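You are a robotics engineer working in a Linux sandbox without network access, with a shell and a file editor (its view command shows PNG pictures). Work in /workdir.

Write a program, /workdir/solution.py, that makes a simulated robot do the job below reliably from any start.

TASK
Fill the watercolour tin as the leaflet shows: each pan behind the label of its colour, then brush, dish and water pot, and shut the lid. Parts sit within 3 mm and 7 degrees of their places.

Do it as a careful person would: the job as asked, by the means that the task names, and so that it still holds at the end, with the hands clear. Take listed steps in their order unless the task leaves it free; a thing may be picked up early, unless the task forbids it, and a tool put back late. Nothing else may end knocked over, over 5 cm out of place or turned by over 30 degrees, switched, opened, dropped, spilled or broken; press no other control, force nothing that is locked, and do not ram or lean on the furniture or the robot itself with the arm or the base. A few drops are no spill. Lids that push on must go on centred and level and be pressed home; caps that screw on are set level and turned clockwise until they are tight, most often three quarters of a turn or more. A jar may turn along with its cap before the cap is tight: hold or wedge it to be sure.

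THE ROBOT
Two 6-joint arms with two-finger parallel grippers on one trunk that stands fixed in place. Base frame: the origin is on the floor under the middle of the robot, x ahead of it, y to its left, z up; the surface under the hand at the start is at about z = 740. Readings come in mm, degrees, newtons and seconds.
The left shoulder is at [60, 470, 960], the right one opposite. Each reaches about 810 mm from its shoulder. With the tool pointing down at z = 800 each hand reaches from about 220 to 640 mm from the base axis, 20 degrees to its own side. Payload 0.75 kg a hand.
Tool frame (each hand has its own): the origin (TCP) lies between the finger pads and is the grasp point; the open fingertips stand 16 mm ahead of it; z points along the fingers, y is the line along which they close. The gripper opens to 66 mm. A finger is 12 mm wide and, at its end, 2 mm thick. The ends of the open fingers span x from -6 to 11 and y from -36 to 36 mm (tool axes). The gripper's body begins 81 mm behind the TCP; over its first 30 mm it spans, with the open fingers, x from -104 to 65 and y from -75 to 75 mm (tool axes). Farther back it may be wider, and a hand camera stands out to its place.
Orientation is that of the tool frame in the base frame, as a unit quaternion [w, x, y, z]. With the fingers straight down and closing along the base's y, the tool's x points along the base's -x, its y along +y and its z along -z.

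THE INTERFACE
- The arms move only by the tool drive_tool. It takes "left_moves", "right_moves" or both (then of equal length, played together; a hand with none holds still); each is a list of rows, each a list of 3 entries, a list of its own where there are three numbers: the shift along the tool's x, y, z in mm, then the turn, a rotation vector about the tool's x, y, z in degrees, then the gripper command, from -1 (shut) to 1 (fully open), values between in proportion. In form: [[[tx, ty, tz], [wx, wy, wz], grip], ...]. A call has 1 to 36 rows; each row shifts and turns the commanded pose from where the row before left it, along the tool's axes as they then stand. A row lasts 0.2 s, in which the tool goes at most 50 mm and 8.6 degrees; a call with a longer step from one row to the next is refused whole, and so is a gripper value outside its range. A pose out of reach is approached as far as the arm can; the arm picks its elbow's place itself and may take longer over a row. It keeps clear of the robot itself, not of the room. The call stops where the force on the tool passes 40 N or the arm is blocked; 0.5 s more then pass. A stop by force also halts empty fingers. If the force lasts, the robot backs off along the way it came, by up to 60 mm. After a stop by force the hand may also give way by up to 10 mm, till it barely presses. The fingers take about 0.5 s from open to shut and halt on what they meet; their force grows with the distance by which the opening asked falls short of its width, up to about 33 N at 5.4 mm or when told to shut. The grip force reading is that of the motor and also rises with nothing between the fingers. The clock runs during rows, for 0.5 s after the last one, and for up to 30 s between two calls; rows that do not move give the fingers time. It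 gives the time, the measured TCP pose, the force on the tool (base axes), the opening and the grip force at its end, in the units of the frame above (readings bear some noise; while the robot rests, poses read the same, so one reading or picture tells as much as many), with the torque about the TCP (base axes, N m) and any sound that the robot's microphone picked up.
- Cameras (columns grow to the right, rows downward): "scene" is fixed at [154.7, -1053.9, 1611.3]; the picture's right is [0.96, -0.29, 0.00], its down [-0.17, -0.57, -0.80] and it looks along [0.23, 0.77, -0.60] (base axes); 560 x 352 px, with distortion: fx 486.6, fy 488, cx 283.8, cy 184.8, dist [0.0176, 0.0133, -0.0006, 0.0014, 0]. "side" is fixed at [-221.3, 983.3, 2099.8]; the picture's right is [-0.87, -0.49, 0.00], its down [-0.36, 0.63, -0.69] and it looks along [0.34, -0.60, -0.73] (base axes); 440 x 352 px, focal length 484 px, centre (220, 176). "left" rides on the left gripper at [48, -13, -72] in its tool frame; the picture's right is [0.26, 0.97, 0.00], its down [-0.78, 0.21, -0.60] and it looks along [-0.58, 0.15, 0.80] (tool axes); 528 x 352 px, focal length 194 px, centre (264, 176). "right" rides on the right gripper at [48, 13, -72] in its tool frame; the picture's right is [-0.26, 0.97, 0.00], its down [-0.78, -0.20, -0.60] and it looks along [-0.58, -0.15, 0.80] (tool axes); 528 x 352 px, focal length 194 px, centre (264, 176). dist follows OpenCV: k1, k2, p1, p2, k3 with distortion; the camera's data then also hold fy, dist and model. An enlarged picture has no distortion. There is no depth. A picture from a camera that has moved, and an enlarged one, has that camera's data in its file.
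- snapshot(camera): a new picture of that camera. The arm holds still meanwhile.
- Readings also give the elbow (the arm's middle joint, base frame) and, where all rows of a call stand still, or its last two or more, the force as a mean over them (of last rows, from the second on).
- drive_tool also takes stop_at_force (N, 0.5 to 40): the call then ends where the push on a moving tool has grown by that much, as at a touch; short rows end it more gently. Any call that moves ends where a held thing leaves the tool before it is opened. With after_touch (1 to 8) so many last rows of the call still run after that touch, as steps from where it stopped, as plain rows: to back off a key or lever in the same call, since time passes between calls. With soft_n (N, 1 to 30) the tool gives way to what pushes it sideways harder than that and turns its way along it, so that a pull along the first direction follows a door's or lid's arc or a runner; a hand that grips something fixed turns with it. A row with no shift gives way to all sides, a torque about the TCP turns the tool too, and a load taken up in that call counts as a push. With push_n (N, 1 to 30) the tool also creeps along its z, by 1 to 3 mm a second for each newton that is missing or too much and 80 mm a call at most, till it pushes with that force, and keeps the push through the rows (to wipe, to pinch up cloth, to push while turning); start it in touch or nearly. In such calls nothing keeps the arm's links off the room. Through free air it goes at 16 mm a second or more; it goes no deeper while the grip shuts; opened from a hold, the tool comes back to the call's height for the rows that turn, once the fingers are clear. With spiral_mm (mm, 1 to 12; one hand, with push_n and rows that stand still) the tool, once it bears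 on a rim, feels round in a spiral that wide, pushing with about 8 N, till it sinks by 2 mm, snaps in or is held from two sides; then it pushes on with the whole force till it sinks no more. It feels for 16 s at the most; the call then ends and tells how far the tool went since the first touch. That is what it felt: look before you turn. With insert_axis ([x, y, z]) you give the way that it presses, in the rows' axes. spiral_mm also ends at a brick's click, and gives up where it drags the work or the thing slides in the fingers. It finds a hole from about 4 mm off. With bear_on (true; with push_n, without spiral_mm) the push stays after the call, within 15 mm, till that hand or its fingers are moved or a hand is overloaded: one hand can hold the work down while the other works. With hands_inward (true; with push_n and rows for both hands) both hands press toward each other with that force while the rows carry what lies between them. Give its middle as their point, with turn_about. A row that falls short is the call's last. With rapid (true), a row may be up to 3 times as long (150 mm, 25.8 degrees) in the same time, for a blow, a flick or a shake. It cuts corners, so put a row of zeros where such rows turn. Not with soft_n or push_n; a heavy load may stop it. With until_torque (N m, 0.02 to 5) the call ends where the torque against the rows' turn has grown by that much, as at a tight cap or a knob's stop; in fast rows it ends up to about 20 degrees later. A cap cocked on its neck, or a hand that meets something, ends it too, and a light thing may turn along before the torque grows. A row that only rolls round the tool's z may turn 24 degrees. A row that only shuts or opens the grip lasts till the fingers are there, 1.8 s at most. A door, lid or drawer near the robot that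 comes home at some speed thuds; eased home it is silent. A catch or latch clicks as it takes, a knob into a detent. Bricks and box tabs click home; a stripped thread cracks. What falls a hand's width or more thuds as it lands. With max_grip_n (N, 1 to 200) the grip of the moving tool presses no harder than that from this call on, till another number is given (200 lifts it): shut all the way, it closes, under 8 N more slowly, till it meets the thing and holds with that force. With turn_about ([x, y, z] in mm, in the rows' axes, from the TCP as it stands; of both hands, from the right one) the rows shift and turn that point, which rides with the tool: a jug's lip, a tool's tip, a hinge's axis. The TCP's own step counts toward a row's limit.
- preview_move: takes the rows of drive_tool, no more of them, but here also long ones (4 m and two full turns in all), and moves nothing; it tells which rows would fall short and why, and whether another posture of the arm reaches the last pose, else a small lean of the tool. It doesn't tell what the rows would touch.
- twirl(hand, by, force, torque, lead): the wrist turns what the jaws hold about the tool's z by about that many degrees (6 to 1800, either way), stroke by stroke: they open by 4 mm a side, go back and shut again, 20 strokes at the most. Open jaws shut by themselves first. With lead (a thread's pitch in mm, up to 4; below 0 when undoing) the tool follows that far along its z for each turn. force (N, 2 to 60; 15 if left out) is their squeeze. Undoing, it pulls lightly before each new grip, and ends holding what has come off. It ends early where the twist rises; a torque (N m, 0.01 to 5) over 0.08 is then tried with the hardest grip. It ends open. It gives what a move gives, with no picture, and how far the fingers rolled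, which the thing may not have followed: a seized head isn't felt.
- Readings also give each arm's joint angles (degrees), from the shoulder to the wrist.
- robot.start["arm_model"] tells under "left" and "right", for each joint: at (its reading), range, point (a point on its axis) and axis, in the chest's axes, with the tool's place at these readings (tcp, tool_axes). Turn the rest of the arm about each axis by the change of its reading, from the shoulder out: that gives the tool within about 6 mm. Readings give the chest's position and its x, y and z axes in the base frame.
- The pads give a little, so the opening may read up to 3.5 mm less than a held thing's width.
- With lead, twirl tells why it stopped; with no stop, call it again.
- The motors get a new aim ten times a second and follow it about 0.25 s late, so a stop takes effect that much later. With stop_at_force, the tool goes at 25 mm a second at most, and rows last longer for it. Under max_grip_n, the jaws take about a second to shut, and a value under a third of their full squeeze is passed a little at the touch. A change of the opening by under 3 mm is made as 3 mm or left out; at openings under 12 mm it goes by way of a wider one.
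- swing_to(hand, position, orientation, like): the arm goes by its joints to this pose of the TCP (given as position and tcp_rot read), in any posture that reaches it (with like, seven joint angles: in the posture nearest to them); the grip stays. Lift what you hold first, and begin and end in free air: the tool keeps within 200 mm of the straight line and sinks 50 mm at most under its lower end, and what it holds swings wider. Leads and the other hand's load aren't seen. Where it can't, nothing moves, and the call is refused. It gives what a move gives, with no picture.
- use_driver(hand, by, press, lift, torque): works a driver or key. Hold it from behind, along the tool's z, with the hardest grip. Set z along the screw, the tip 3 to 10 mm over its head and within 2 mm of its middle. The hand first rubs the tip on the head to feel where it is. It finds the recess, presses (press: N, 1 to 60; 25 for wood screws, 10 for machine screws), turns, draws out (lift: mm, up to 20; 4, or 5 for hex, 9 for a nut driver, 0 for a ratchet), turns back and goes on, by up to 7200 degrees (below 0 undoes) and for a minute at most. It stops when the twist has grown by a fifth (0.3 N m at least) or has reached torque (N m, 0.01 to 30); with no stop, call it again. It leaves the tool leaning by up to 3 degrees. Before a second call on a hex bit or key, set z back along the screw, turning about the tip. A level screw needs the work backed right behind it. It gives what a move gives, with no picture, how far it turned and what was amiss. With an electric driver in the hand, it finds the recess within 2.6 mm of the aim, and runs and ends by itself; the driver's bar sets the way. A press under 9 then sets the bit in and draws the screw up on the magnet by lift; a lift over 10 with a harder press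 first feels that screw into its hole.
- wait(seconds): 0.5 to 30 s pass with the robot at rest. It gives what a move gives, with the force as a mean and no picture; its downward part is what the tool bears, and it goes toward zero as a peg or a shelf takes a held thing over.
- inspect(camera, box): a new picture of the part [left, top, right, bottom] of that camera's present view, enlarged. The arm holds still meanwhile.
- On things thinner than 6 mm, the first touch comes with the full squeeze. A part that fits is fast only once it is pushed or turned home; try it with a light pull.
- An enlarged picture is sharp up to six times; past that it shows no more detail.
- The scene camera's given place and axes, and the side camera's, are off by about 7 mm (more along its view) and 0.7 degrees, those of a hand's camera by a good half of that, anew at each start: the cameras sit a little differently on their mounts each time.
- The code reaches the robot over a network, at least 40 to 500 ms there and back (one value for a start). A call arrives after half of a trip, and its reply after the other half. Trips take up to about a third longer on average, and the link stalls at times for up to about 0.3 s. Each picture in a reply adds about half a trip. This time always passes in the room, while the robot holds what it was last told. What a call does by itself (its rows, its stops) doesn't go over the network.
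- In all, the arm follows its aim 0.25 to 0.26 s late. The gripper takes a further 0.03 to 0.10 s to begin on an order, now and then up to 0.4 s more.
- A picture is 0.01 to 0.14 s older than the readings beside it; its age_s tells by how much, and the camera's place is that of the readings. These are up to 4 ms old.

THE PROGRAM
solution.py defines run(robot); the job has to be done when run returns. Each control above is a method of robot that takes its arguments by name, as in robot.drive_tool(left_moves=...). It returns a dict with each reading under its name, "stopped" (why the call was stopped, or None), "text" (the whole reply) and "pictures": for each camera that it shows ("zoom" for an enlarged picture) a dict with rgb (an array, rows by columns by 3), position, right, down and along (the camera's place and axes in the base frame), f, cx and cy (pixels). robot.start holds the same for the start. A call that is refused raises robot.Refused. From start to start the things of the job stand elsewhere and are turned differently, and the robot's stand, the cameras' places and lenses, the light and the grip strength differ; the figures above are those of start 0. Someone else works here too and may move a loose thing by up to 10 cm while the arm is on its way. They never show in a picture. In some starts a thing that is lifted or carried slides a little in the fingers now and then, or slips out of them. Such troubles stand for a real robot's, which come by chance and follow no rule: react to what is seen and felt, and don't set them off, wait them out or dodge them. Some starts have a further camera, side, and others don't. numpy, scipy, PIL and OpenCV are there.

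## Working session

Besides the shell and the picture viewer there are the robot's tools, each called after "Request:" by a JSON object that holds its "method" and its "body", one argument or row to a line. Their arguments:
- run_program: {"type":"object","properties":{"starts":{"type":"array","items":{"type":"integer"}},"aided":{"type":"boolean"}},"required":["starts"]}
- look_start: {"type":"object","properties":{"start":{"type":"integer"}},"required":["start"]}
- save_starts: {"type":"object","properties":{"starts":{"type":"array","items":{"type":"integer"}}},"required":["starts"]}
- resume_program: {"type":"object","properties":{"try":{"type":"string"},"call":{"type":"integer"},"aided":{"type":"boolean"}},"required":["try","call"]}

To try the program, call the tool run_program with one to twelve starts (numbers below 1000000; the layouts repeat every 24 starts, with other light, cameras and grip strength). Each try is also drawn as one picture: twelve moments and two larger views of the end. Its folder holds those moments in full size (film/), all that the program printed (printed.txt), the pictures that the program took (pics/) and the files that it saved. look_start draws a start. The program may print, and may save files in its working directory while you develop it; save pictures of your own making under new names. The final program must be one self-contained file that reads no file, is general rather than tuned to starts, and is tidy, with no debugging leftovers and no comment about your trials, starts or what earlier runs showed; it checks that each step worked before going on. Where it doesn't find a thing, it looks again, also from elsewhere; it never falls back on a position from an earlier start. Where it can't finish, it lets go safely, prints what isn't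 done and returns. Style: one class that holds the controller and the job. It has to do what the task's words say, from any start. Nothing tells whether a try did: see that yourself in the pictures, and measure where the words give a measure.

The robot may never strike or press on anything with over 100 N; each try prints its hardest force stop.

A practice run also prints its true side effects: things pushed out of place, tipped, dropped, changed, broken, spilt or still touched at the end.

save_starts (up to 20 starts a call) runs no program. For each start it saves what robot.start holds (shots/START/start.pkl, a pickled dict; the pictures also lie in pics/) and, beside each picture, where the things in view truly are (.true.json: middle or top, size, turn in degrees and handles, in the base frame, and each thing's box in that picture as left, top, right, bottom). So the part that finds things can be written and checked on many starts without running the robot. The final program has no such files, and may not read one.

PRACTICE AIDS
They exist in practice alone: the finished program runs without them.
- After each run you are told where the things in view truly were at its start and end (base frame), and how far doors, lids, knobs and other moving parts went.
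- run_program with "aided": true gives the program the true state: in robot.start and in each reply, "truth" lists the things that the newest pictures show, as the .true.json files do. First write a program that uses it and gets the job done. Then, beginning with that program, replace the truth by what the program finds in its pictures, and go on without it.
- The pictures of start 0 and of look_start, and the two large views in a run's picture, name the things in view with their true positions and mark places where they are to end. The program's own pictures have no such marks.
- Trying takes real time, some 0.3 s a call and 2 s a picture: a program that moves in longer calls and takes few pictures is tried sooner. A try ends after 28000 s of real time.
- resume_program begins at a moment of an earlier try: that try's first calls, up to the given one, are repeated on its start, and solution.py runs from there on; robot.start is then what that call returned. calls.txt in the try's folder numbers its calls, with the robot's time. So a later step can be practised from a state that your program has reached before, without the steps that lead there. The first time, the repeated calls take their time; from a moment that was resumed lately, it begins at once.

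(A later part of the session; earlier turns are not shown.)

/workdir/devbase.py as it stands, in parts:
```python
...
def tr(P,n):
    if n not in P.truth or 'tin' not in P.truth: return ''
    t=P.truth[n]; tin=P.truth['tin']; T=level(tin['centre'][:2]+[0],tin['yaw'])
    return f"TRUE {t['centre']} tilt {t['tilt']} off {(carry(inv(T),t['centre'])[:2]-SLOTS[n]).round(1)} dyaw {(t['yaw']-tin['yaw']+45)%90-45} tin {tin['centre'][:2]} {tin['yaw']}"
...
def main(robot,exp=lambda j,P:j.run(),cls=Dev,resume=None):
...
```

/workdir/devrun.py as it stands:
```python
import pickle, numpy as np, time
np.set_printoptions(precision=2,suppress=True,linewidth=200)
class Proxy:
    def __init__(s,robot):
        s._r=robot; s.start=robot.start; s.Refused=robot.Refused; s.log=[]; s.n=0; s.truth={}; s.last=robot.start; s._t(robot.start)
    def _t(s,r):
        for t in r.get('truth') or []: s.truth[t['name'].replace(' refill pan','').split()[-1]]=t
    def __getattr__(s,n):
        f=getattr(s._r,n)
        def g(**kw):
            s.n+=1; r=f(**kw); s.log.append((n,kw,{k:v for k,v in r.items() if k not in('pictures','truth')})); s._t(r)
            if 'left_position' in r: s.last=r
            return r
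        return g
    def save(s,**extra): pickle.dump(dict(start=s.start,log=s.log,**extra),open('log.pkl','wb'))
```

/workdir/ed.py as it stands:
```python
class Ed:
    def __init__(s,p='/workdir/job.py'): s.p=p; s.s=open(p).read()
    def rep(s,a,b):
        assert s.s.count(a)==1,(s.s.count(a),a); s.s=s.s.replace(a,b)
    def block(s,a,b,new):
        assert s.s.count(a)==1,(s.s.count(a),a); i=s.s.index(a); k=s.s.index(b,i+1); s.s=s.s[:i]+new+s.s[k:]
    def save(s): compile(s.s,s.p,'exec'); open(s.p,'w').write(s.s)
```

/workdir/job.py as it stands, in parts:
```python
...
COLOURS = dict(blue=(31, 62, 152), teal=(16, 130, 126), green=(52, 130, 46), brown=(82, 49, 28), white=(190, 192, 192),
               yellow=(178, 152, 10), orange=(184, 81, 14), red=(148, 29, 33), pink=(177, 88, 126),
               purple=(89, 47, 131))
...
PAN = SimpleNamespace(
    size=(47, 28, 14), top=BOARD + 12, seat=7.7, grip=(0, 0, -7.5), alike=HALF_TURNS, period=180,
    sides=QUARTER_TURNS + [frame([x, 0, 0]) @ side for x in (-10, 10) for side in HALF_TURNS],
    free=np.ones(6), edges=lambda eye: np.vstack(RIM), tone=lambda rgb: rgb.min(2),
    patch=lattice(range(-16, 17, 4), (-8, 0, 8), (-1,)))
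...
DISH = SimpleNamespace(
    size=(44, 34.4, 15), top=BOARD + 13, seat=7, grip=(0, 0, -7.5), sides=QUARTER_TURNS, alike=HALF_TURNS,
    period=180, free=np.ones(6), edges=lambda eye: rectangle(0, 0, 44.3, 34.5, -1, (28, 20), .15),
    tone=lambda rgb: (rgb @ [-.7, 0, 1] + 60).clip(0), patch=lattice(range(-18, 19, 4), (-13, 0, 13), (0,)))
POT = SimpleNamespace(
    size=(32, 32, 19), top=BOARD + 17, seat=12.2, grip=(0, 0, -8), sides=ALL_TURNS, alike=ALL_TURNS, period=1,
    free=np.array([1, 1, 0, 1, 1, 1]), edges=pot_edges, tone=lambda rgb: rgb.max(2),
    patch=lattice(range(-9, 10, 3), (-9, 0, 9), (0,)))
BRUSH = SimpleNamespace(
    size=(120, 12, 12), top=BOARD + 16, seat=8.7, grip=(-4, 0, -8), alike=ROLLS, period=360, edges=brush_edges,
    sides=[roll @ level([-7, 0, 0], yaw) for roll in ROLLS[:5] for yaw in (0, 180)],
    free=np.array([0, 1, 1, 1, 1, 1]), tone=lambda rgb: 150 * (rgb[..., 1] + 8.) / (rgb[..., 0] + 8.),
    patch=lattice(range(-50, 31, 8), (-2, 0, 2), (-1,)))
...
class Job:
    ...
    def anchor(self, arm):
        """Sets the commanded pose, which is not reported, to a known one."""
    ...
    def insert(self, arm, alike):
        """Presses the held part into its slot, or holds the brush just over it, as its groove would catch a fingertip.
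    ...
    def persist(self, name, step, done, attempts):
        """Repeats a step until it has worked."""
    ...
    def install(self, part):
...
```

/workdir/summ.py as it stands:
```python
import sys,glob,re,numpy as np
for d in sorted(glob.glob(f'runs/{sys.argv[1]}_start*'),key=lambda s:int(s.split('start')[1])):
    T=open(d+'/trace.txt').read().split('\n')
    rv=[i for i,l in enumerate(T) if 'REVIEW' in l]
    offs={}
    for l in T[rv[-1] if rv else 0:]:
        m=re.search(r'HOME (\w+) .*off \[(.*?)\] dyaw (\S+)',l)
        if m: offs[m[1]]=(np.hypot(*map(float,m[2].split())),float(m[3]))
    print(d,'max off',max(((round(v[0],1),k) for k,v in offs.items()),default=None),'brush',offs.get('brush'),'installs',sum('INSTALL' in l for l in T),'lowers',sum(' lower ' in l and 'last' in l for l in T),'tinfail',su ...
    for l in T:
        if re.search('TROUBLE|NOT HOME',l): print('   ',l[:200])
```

```bash
cd /workdir; python3 summ.py 049; grep -h 'PUT' runs/049*/trace.txt; grep -n -A75 'INSTALL yellow' runs/049_start148/trace.txt | cut -c1-260 | head -130
```

```text
runs/049_start133 max off (np.float64(1.2), 'purple') brush (np.float64(1.236931687685298), 1.0) installs 25 lowers 37 tinfail 0
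    [62 v24 148s] TROUBLE it is not where it was 40.1
    [542 v157 984s]  NOT HOME brush [2.4 0.3 0.3] [ 0.  -0.2 -0.3] TRUE [539.0, -64.0, 753.0] tilt 90 off [2.9 1.1] dyaw 0.0 tin [468.0, -96.0] -113.0
    [544 v158 987s]  NOT HOME brush [2.3 0.3 0.3] [ 0.  -0.2 -0.3] TRUE [539.0, -64.0, 753.0] tilt 90 off [2.9 1.1] dyaw 0.0 tin [468.0, -96.0] -113.0
runs/049_start148 max off (np.float64(1.3), 'brush') brush (np.float64(1.3416407864998738), 0.0) installs 22 lowers 41 tinfail 0
    [313 v88 443s] TROUBLE it does not go into its slot 26.8
runs/049_start152 max off (np.float64(2.1), 'white') brush (np.float64(0.9219544457292888), 0.0) installs 22 lowers 35 tinfail 0
[154 v50 310s] PUTBACK green [ 337.4 -316.5  762.9]
[161 v51 323s] PUT [ 339.8 -315.1  763. ] TRUE [340.0, -317.0, 756.0] tilt 0 off [250.8 -28.6] dyaw 19.0 tin [466.0, -98.0] -113.0
[508 v148 924s] PUTBACK brush [ 519.6 -367.9  764.6]
[515 v149 938s] PUT [ 521.1 -368.2  764.7] TRUE [521.0, -368.0, 760.0] tilt 90 off [289.8 103.3] dyaw 19.0 tin [468.0, -96.0] -113.0
[596 v172 1082s] PUTBACK pot [ 420.  -408.2  767. ]
[603 v173 1096s] PUT [ 420.4 -408.4  767.1] TRUE [420.0, -409.0, 758.0] tilt 0 off [205.8  30.3] dyaw 20.0 tin [469.0, -97.0] -114.0
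[146 v48 238s] PUTBACK green [ 396.7 -371.9  764.2]
[153 v49 248s] PUT [ 398.6 -371.5  764.4] TRUE [392.0, -366.0, 756.0] tilt 0 off [205.4 -48.4] dyaw -5.0 tin [435.0, -159.0] -88.0
[561 v154 760s] PUTBACK brush [ 580.8 -416.   766.7]
[568 v155 771s] PUT [ 581.6 -415.5  766.8] TRUE [575.0, -412.0, 760.0] tilt 90 off [319.7  76.2] dyaw -5.0 tin [438.0, -157.0] -88.0
[632 v174 859s] PUTBACK pot [ 469.1 -444.1  769. ]
[639 v175 870s] PUT [ 470.6 -443.6  769.2] TRUE [463.0, -438.0, 758.0] tilt 0 off [182.5 -36.6] dyaw -13.0 tin [438.0, -157.0] -88.0
[149 v48 259s] PUTBACK green [ 332.4 -380.4  762. ]
[156 v49 271s] PUT [ 335.2 -379.7  762.2] TRUE [333.0, -381.0, 756.0] tilt 0 off [ 214.  -133.3] dyaw -1.0 tin [445.0, -154.0] -84.0
[484 v140 764s] PUTBACK brush [ 521.1 -400.5  764. ]
[491 v141 776s] PUT [ 521.9 -400.8  764.1] TRUE [520.0, -401.0, 760.0] tilt 90 off [314.3  -8.5] dyaw 0.0 tin [446.0, -154.0] -83.0
[556 v160 870s] PUTBACK pot [ 440.1 -467.5  765.6]
[563 v161 882s] PUT [ 441.7 -468.2  765.5] TRUE [440.0, -468.0, 758.0] tilt 0 off [211.6 -97. ] dyaw 42.0 tin [447.0, -154.0] -83.0
174:[232 v71 352s] INSTALL yellow
175-[232 v71 352s]  plan 0 27.2 ('right', 20, 180) 40.00000000000001 0.2s
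176-[234 v72 356s]   part confirm 128 1.0 0.4 [-2.2  9.1 -1.7] [-0.   0.  -0.6] z759.3
177-[235 v72 360s]   ease take z768.6 [-1.  -1.2 -2.2] [-4.7, -8.6, -0.5] 
178-[236 v73 360s]   part confirm 128 1.0 0.4 [-0.2 -0.2  0. ] [-0. -0.  0.] z759.4
179-[237 v73 363s]   ease take z753.6 [-1.  -1.1 -2.6] [1.5, 1.7, -0.4] 
180-[241 v73 371s]   lower -1.8 last 0 (-0.4 -1.0 -3.3|-2) (-0.2 -1.1 -2.3|0) (-0.7 -1.0 -3.2|-1)
181-[244 v74 374s]   part see_hold 32 0.34 0.21 [ 0.1 -0.   0.1] [0.  0.1 0. ] z786.5
182-[244 v74 374s]   part see_hold 38 0.41 0.21 [ 0.3 -0.   0.2] [ 0.  -0.1  0. ] z786.5
183-[244 v74 374s]   part see_hold 77 0.83 0.21 [-0.2 -0.1  0.8] [ 0.  -0.3 -0. ] z787.2
184-[244 v74 374s]   part see_hold 56 0.56 0.32 [ 1.2 -0.  -1.4] [0.  1.1 0. ] z785.0
185-[246 v75 376s]   part see_hold 82 0.87 0.22 [-0.  -0.  -0.1] [0. 0. 0.] z791.3
186-[247 v76 376s]   tin see_both OK 171 0.96 0.36 [ 0.9 -2.  -1.2] [-0.1  0.3  0.1] z748.9 tilt0.2
187-[249 v76 381s]   ease insert z763.0 [-2.1 -0.3 -1.2] [-5.5, -4.6, -0.6] 
188-[250 v77 381s]   part see_hold 86 0.91 0.25 [-0. -0. -0.] [0. 0. 0.] z772.8
189-[251 v78 381s]   tin see_both OK 135 0.91 0.36 [0.2 0.5 0. ] [0.  0.  0.3] z749.0 tilt0.2
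190-[257 v78 387s]   lower 5.0 last -3.5 (0.8 0.6 1.1|2) (-0.6 -0.5 -2.1|2) (0.7 -0.7 -0.8|3) (0.9 0.9 1.9|4) (1.0 1.0 4.3|7)
191-[259 v78 391s]   ease insert z763.1 [-1.8 -1.2 -1.3] [-2.2, -0.6, -2.2] 
192-[260 v79 391s]   part see_hold 86 0.91 0.25 [-0. -0. -0.] [0.  0.1 0. ] z772.7
193-[261 v80 391s]   tin see_both OK 139 0.95 0.34 [ 0.1 -0.4 -0.2] [-0.  -0.  -0.1] z748.8 tilt0.2
194-[268 v80 398s]   lower 5.3 last -3.5 (1.1 -0.1 2.2|2) (1.6 0.2 0.8|3) (-1.7 -0.9 -0.9|2) (0.5 -0.2 1.2|2) (0.7 0.1 2.6|6) (1.2 0.5 5.1|11)
195-[270 v80 402s]   ease insert z762.9 [-1.8 -2.1 -2. ] [-4.2, -4.0, -1.8] 
196-[271 v81 402s]   part see_hold 86 0.91 0.24 [ 0. -0. -0.] [0. 0. 0.] z771.8
197-[272 v82 402s]   tin see_both OK 139 0.91 0.36 [0.2 0.2 0.1] [-0.  0. -0.] z748.9 tilt0.2
198-[279 v82 408s]   lower 5.3 last -3.5 (0.4 -0.3 -0.5|2) (0.5 -0.3 1.3|1) (-0.1 -1.0 -0.7|3) (0.6 -0.4 1.7|3) (1.7 1.3 3.8|8) (1.7 1.2 6.3|9)
199-[281 v82 412s]   ease insert z763.0 [-0.9  0.1  0.6] [0.8, 1.0, -2.2] 
200-[282 v83 412s]   part see_hold 86 0.91 0.24 [ 0. -0. -0.] [ 0.  0. -0.] z774.5
201-[283 v84 412s]   tin see_both OK 142 0.93 0.33 [-0.1 -0.4 -0.1] [-0.  0.  0.] z748.8 tilt0.2
202-[289 v84 418s]   lower 5.1 last -3.5 (0.5 -1.5 -0.9|2) (0.1 -0.2 -1.7|2) (-0.2 -1.2 -1.9|2) (0.3 0.8 1.8|7) (0.6 1.2 4.2|10)
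203-[291 v84 422s]   ease insert z763.0 [0.8 0.2 1.8] [1.0, 0.5, -1.4] 
204-[292 v85 422s]   part see_hold 86 0.91 0.23 [-0. -0. -0.] [ 0.  0. -0.] z775.7
205-[293 v86 422s]   tin see_both OK 147 0.9 0.36 [-0.3 -0.2 -0. ] [ 0.   0.  -0.2] z748.8 tilt0.2
206-[301 v86 430s]   lower 5.7 last -3.5 (0.1 -0.6 0.1|3) (-0.9 -0.3 -1.5|2) (0.2 0.6 0.2|2) (1.7 1.9 1.8|3) (1.2 1.1 1.1|2) (1.3 1.5 3.2|5) (1.8 1.7 5.6|8)
207-[303 v86 434s]   ease insert z763.0 [-0.4 -1.  -1.8] [-1.6, -2.3, -1.7] 
208-[304 v87 434s]   part see_hold 88 0.93 0.25 [ 0. -0. -0.] [0. 0. 0.] z772.1
209-[305 v88 434s]   tin see_both OK 140 0.94 0.35 [0.3 0.5 0.2] [ 0.  -0.   0.2] z748.9 tilt0.2
210-[312 v88 441s]   lower 5.1 last -3.5 (0.7 -0.2 1.5|3) (0.5 -1.3 0.4|2) (1.3 1.3 2.3|2) (0.2 0.2 0.3|2) (0.2 0.2 2.4|8) (0.2 0.2 4.7|10)
211-[313 v88 443s] TROUBLE it does not go into its slot 26.8
212:[315 v88 445s] INSTALL yellow
213-[317 v89 447s]   part see_hold 83 0.89 0.22 [ 0. -0.  0.] [ 0. -0.  0.] z796.6
214-[318 v90 447s]   tin see_both OK 149 0.89 0.39 [ 0.  -0.8  0.4] [ 0.1 -0.1 -0.3] z749.2 tilt0.2
215-[320 v90 452s]   ease set_down z740.5 [-1.3  0.9  0.6] [1.5, 2.0, -2.0] 
216-[323 v90 456s]   LETGO calls 3 rose 37.1 at [-18.6 -72.3  -5. ] tilt 20
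217-[324 v91 456s]   part confirm 128 1.0 0.4 [ 0.5 -0.4 -2.2] [0.  0.1 0.1] z751.8
218-[324 v91 456s]  plan 0 1.3 ('right', 0, 180) 40.0 0.0s
219-[326 v92 459s]   part confirm 128 1.0 0.4 [ 0.6  0.3 -0.2] [-0.   0.  -0.1] z751.6
220-[327 v92 462s]   ease take z759.1 [-1.7 -1.6 -3.3] [-1.7, -2.2, -0.7] 
221-[328 v93 462s]   part confirm 128 1.0 0.4 [-0.3 -0.2 -0.2] [-0.   0.  -0.1] z751.4
222-[329 v93 464s]   ease take z743.9 [-1.4 -0.4 -1.1] [-1.3, -3.2, -0.2] 
223-[334 v93 472s]   lower -0.2 last 0 (-0.6 1.3 0.4|-1) (0.0 1.5 0.8|-2) (0.3 -0.7 -1.1|2) (-0.0 1.5 -0.7|-1)
224-[337 v94 475s]   part see_hold 87 0.82 0.29 [-0. -0.  0.] [0. 0. 0.] z783.3
225-[339 v95 477s]   part see_hold 75 0.71 0.26 [-0.1 -0.   0. ] [ 0. -0.  0.] z795.5
226-[339 v95 477s]   part see_hold 76 0.72 0.26 [-0.1 -0.   0. ] [0. 0. 0.] z795.5
227-[339 v95 477s]   part see_hold 74 0.7 0.26 [-1.3 -0.   0.7] [ 0.  -1.6  0.1] z796.2
228-[339 v95 477s]   part see_hold 46 0.41 0.36 [ 0.3 -0.1 -2.1] [ 0.   1.3 -0. ] z793.4
229-[340 v96 477s]   tin see_both OK 174 0.95 0.36 [-0.7  0.  -0.3] [-0.   0.2 -0. ] z749.1 tilt0.2
230-[342 v96 482s]   ease insert z766.4 [-0.7 -1.2 -1.3] [-1.2, -1.5, -1.0] 
231-[343 v97 482s]   part see_hold 94 0.9 0.28 [-0. -0.  0.] [0. 0. 0.] z772.9
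232-[344 v98 482s]   tin see_both OK 150 0.97 0.36 [ 0.2  0.3 -0.2] [-0.1 -0.   0.1] z748.9 tilt0.2
233-[352 v98 489s]   lower 0.3 last -3.5 (-0.9 -0.1 -1.1|1) (0.4 0.4 1.4|2) (0.1 -0.1 1.1|2) (-0.5 0.7 -0.4|3) (-0.8 -1.0 -1.6|3) (0.4 0.3 2.4|6) (0.9 0.8 4.7|14)
234-[355 v98 494s]   LETGO calls 3 rose 36.4 at [-0.7  0.7  0.5] tilt 0
235-[356 v99 494s]   tin see_slot OK 172 0.95 0.37 [-0.2  0.4  0.1] [ 0.1 -0.1  0. ] z748.8 tilt0.1
236-[356 v99 494s]   seat yellow 125 0.98 margin 0.049 [-0.1  0.3  0. ] [ 0.  0. -0.]
237-[356 v99 494s]  HOME yellow [-0.1  0.3  0. ] [ 0.  0. -0.] TRUE [385.0, -59.0, 751.0] tilt 0 off [0.1 0.3] dyaw 0.0 tin [435.0, -159.0] -88.0
238-[356 v99 494s] INSTALL orange
239-[356 v99 494s]  plan 0 87.4 ('left', 35, 0) 40.00000000000001 0.1s
240-[356 v99 494s]  plan 55 75.3 ('left', 20, 90) 59.000000000000014 0.2s
241-[359 v100 504s]   part confirm 128 1.0 0.4 [2.1 4.  2.5] [-0.   0.  -0.8] z763.5
242-[360 v100 506s]   ease take z772.7 [-0.   1.3 -0.4] [-4.6, 6.8, -0.4] 
243-[361 v101 506s]   part confirm 128 1.0 0.39 [ 0.2 -0.2  0. ] [-0.   0.  -0.1] z763.5
244-[362 v101 509s]   ease take z757.7 [ 0.1 -0.8  1.8] [-2.6, 2.4, -0.6] 
245-[365 v101 512s]   lower -0.2 last 0 (0.5 0.3 1.6|3) (0.8 -0.7 1.5|2)
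246-[368 v102 515s]   part see_hold 109 0.85 0.32 [ 0.  0. -0.] [-0.1  0.   0. ] z787.6
247-[370 v103 518s]   part see_hold 104 0.81 0.34 [ 0.  0. -0.] [-0.  0.  0.] z793.3
248-[371 v104 518s]   tin see_both OK 120 0.71 0.19 [-1.9  0.9  1.5] [ 0.1  0.1 -0.3] z750.4 tilt0.0
249-[373 v104 523s]   ease set_down z744.5 [-0.1 -2.7  2.3] [1.2, -2.1, 0.3] 
250-[376 v104 528s]   LETGO calls 3 rose 33.6 at [-64.1 -72.8  -4.3] tilt 20
251-[377 v105 528s]   part confirm 128 1.0 0.4 [ 0.   0.4 -0.6] [-0.  0. -0.] z753.4
252-[377 v105 528s] INSTALL orange
253-[377 v105 528s]  plan 0 1.1 ('right', 0, 180) 40.0 0.0s
254-[380 v106 537s]   part confirm 128 1.0 0.4 [-3.7  1.3 -1.6] [-0.   0.   0.2] z751.8
255-[381 v106 540s]   ease take z759.3 [ 0.  -0.3  0.6] [1.3, 2.3, -0.3] 
256-[382 v107 540s]   part confirm 128 1.0 0.4 [-0.2 -0.2 -0. ] [-0.   0.   0.1] z751.8
257-[383 v107 543s]   ease take z744.3 [-0.2  0.3  0.2] [-0.4, 0.0, -1.3] 
258-[384 v107 544s]   lower 0.2 last 0 
259-[387 v108 547s]   part see_hold 94 0.91 0.29 [-0. -0.  0.] [0. 0. 0.] z781.4
260-[389 v109 549s]   part see_hold 86 0.83 0.25 [-0. -0.  0.] [ 0. -0.  0.] z797.4
261-[390 v110 549s]   tin see_both OK 180 0.93 0.35 [ 1.6 -0.7 -1.1] [-0.2 -0.1  0.3] z749.3 tilt0.2
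262-[392 v110 553s]   ease insert z767.1 [-1.5 -0.8 -2.2] [0.4, 1.2, -2.8] 
263-[393 v111 553s]   part see_hold 102 0.98 0.28 [-0. -0.  0.] [0. 0. 0.] z772.1
264-[394 v112 553s]   tin see_both OK 171 0.94 0.37 [0.1 0.2 0.2] [ 0. -0. -0.] z749.4 tilt0.2
265-[402 v112 560s]   lower -0.1 last -3.5 (0.1 -0.2 -0.8|2) (-0.0 -0.3 -1.7|1) (-0.7 -1.3 -1.0|2) (-0.1 -0.4 -0.3|2) (0.5 0.7 1.8|3) (0.5 0.3 3.7|11) (0.5 0.3 6.2|11)
266-[405 v112 565s]   LETGO calls 3 rose 37.8 at [-0.5  0.5 -0. ] tilt 0
267-[406 v113 565s]   tin see_slot OK 277 0.95 0.38 [-0.3  0.2  0.2] [ 0.  -0.1 -0.1] z749.5 tilt0.2
268-[406 v113 565s]   seat orange 113 0.88 margin 0.055 [0.1 0.3 0. ] [-0.   0.  -0.1]
269-[406 v113 565s]  HOME orange [0.1 0.3 0. ] [-0.   0.  -0.1] TRUE [387.0, -110.0, 751.0] tilt 0 off [0.3 0.5] dyaw 0.0 tin [435.0, -159.0] -88.0
270-[406 v113 565s] INSTALL red
271-[406 v113 565s]  plan 0 21.1 ('right', 15, 180) 40.0 0.1s
272-[408 v114 568s]   part confirm 128 1.0 0.4 [-2.8  8.6 -2.2] [-0.   0.  -0.6] z758.8
273-[409 v114 571s]   ease take z767.6 [-0.9 -1.5 -2.6] [0.2, 1.2, -2.1] 
274-[410 v115 571s]   part confirm 128 1.0 0.4 [-0.1 -0.3  0.1] [-0.  -0.   0.1] z758.9
275-[411 v115 574s]   ease take z752.7 [-0.1 -0.9  1.7] [-2.6, -6.3, 0.1] 
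276-[416 v115 580s]   lower -0.0 last 0 (0.0 0.7 1.2|2) (0.3 1.1 2.3|2) (-0.1 -1.5 -1.5|2) (0.3 0.5 -0.5|-2)
277-[419 v116 583s]   part see_hold 79 0.77 0.28 [-0.1 -0.   0. ] [ 0.  -0.1  0. ] z787.9
278-[419 v116 583s]   part see_hold 80 0.79 0.28 [-0.1 -0.   0. ] [ 0. -0.  0.] z787.9
279-[419 v116 583s]   part see_hold 100 0.98 0.28 [-0.4 -0.1  0.3] [0.  0.1 0. ] z788.2
280-[421 v117 587s]   part see_hold 93 0.91 0.24 [-0. -0. -0.] [ 0. -0.  0.] z793.7
281-[422 v118 587s]   tin see_both OK 204 0.97 0.35 [-0.   0.5  0.2] [-0.1 -0.   0.2] z749.9 tilt0.3
282-[424 v118 591s]   ease insert z768.6 [0.6 1.2 1.3] [-0.8, -0.9, -0.5] 
283-[425 v119 591s]   part see_hold 97 0.95 0.27 [-0. -0. -0.] [ 0. -0.  0.] z776.2
284-[426 v120 591s]   tin see_both OK 180 0.83 0.33 [0.5 0.3 0.1] [ 0.   0.1 -0.1] z750.0 tilt0.2
285-[436 v120 600s]   lower 0.1 last -3.5 (2.0 0.5 0.7|2) (0.8 0.8 -0.1|2) (0.8 1.0 0.5|2) (-0.1 0.4 0.7|2) (-0.9 -1.4 -0.6|4) (0.2 0.5 0.5|2) (0.7 0.7 1.0|1) (1.1 0.5 2.4|12) (1.1 0.5 4.8|15)
286-[439 v120 604s]   LETGO calls 3 rose 39.5 at [-0.4  0.8  0.4] tilt 15
287-[440 v121 604s]   tin see_slot OK 368 0.96 0.35 [-0.8  0.5 -0.2] [ 0.  -0.3 -0.1] z749.8 tilt0.4
```

```bash
cd /workdir; cat > solution.py <<'EOF'
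import cv2, numpy as np
def run(robot):
    for cam in ('scene',):
        p=robot.inspect(camera=cam,box=[360,30,560,240])['pictures']['zoom']; cv2.imwrite('leaflet.png',p['rgb'][...,::-1])
        p=robot.inspect(camera=cam,box=[380,35,490,120])['pictures']['zoom']; cv2.imwrite('leaflet1.png',p['rgb'][...,::-1])
        p=robot.inspect(camera=cam,box=[460,80,560,185])['pictures']['zoom']; cv2.imwrite('leaflet2.png',p['rgb'][...,::-1])
EOF
ls pics | head -50
```

```text
m.png
m2.png
r.png
s0_left.png
s0_right.png
s0_scene.png
z1.png
z11.png
z3.png
```

Request:
{"method": "run_program", "body": {
  "starts": [148],
  "aided": true
}}

```text
start 148: the program ran to its end; ended at 0 s after 3 calls; force stops 0; side effects: none; picture: runs/050_start148/film.png
truly, at the start (base frame, mm): watercolour tin middle [435.0, -159.0, 747.0], turned -88.0 degrees; teal refill pan middle [317.0, 168.0, 756.0], turned -55.0 degrees; red refill pan middle [312.0, 84.0, 756.0], turned -103.0 degrees; white refill pan middle [392.0, 152.0, 756.0], turned -103.0 degrees; yellow refill pan middle [373.0, 70.0, 756.0], turned -103.0 degrees; brown refill pan middle [452.0, 137.0, 756.0], turned -103.0 degrees; pink refill pan middle [433.0, 56.0, 756.0], turned -103.0 degrees; blue refill pan middle [527.0, 131.0, 756.0], turned -53.0 degrees; orange refill pan middle [493.0, 42.0, 756.0], turned -103.0 degrees; green refill pan middle [391.0, -366.0, 756.0], turned -93.0 degrees; purple refill pan middle [386.0, -449.0, 756.0], turned -93.0 degrees; travel brush middle [574.0, -412.0, 760.0], turned -2.0 degrees; small blue dish middle [479.0, -370.0, 756.0], turned -93.0 degrees; little water pot middle [461.0, -438.0, 758.0], turned -100.0 degrees; pan board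 middle [412.0, 104.0, 744.0], turned -103.0 degrees; brush board middle [481.0, -412.0, 749.0], turned -93.0 degrees
truly, at the end (base frame, mm): watercolour tin middle [435.0, -159.0, 747.0], turned -88.0 degrees; teal refill pan middle [317.0, 168.0, 756.0], turned -55.0 degrees; red refill pan middle [312.0, 84.0, 756.0], turned -103.0 degrees; white refill pan middle [392.0, 152.0, 756.0], turned -103.0 degrees; yellow refill pan middle [373.0, 70.0, 756.0], turned -103.0 degrees; brown refill pan middle [452.0, 137.0, 756.0], turned -103.0 degrees; pink refill pan middle [433.0, 56.0, 756.0], turned -103.0 degrees; blue refill pan middle [527.0, 131.0, 756.0], turned -53.0 degrees; orange refill pan middle [493.0, 42.0, 756.0], turned -103.0 degrees; green refill pan middle [391.0, -366.0, 756.0], turned -93.0 degrees; purple refill pan middle [386.0, -449.0, 756.0], turned -93.0 degrees; travel brush middle [574.0, -412.0, 760.0], turned -2.0 degrees; small blue dish middle [479.0, -370.0, 756.0], turned -93.0 degrees; little water pot middle [461.0, -438.0, 758.0], turned -100.0 degrees; pan board middle [412.0, 104.0, 744.0], turned -103.0 degrees; brush board middle [481.0, -412.0, 749.0], turned -93.0 degrees
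```

```bash
cd /workdir/runs/050_start148; python3 -c "
import cv2,numpy as np
a=[cv2.imread(f) for f in ('leaflet.png','leaflet1.png','leaflet2.png')]
a=[cv2.resize(x,None,fx=600/x.shape[0],fy=600/x.shape[0],interpolation=cv2.INTER_CUBIC) for x in a]
cv2.imwrite('/workdir/pics/m.png',np.hstack(a))"
```

```text
(no output)
```

View /workdir/pics/m.png

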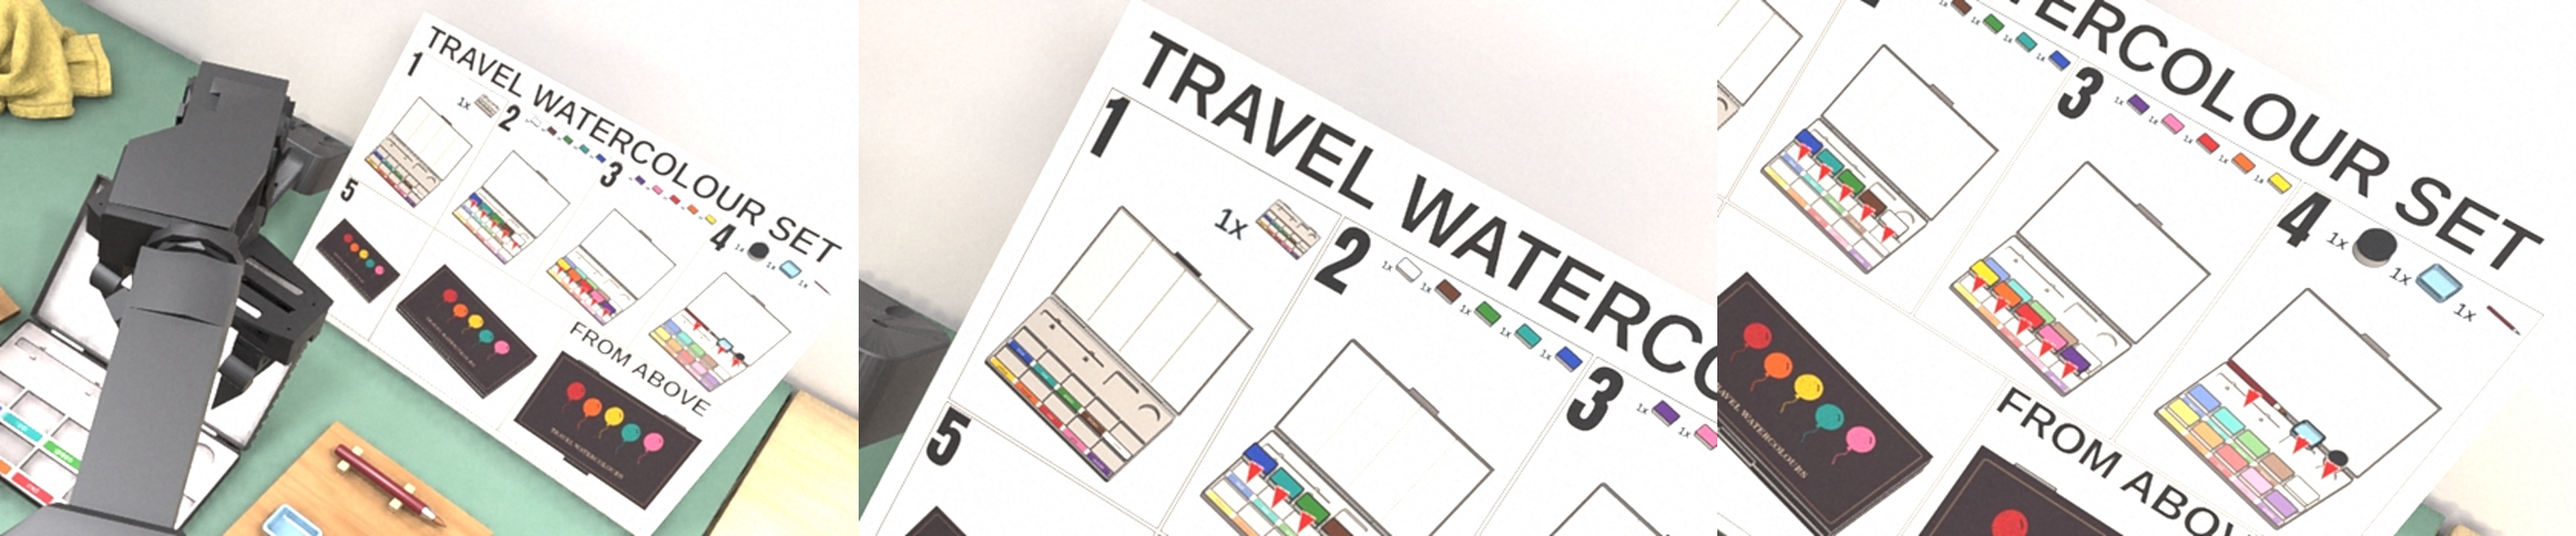

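```bash
cd /workdir; python3 - <<'EOF'
from ed import Ed
e=Ed()
e.block("# The white pan is the last of the pans","\n\nclass Trouble","""# In the leaflet's order: the back row, the front row, then the rest.
PARTS = ([(name, PAN, paint) for name, paint in COLOURS.items()]
         + [('brush', BRUSH, (100, 42, 48)), ('dish', DISH, (76, 105, 125)), ('pot', POT, (62, 66, 70))])
""")
e.save()
EOF
grep -n -A6 "In the leaflet" job.py
cat > solution.py <<'EOF'
import sys; sys.path.insert(0,'/workdir')
from devbase import *
class D(Dropper):
    rate=0; only={'white':1}; limit=1200
def exp(j,P):
    for arm in j.arms: j.anchor(arm)
    j.persist('prep',j.prepare,lambda:j.ready,3)
    for part in j.parts[3:5]:
        ok=j.persist(part.name,lambda:j.install(part),lambda:part.seated,14)
    print('RESULT',ok,part.tries,tr(P,'white'))
def run(robot): main(robot,exp,D)
EOF
cp solution.py dev/exp_white.py
```

```text
242:# In the leaflet's order: the back row, the front row, then the rest.
243-PARTS = ([(name, PAN, paint) for name, paint in COLOURS.items()]
244-         + [('brush', BRUSH, (100, 42, 48)), ('dish', DISH, (76, 105, 125)), ('pot', POT, (62, 66, 70))])
245-
246-
247-class Trouble(Exception):
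248-    """A step did not work out."""
```

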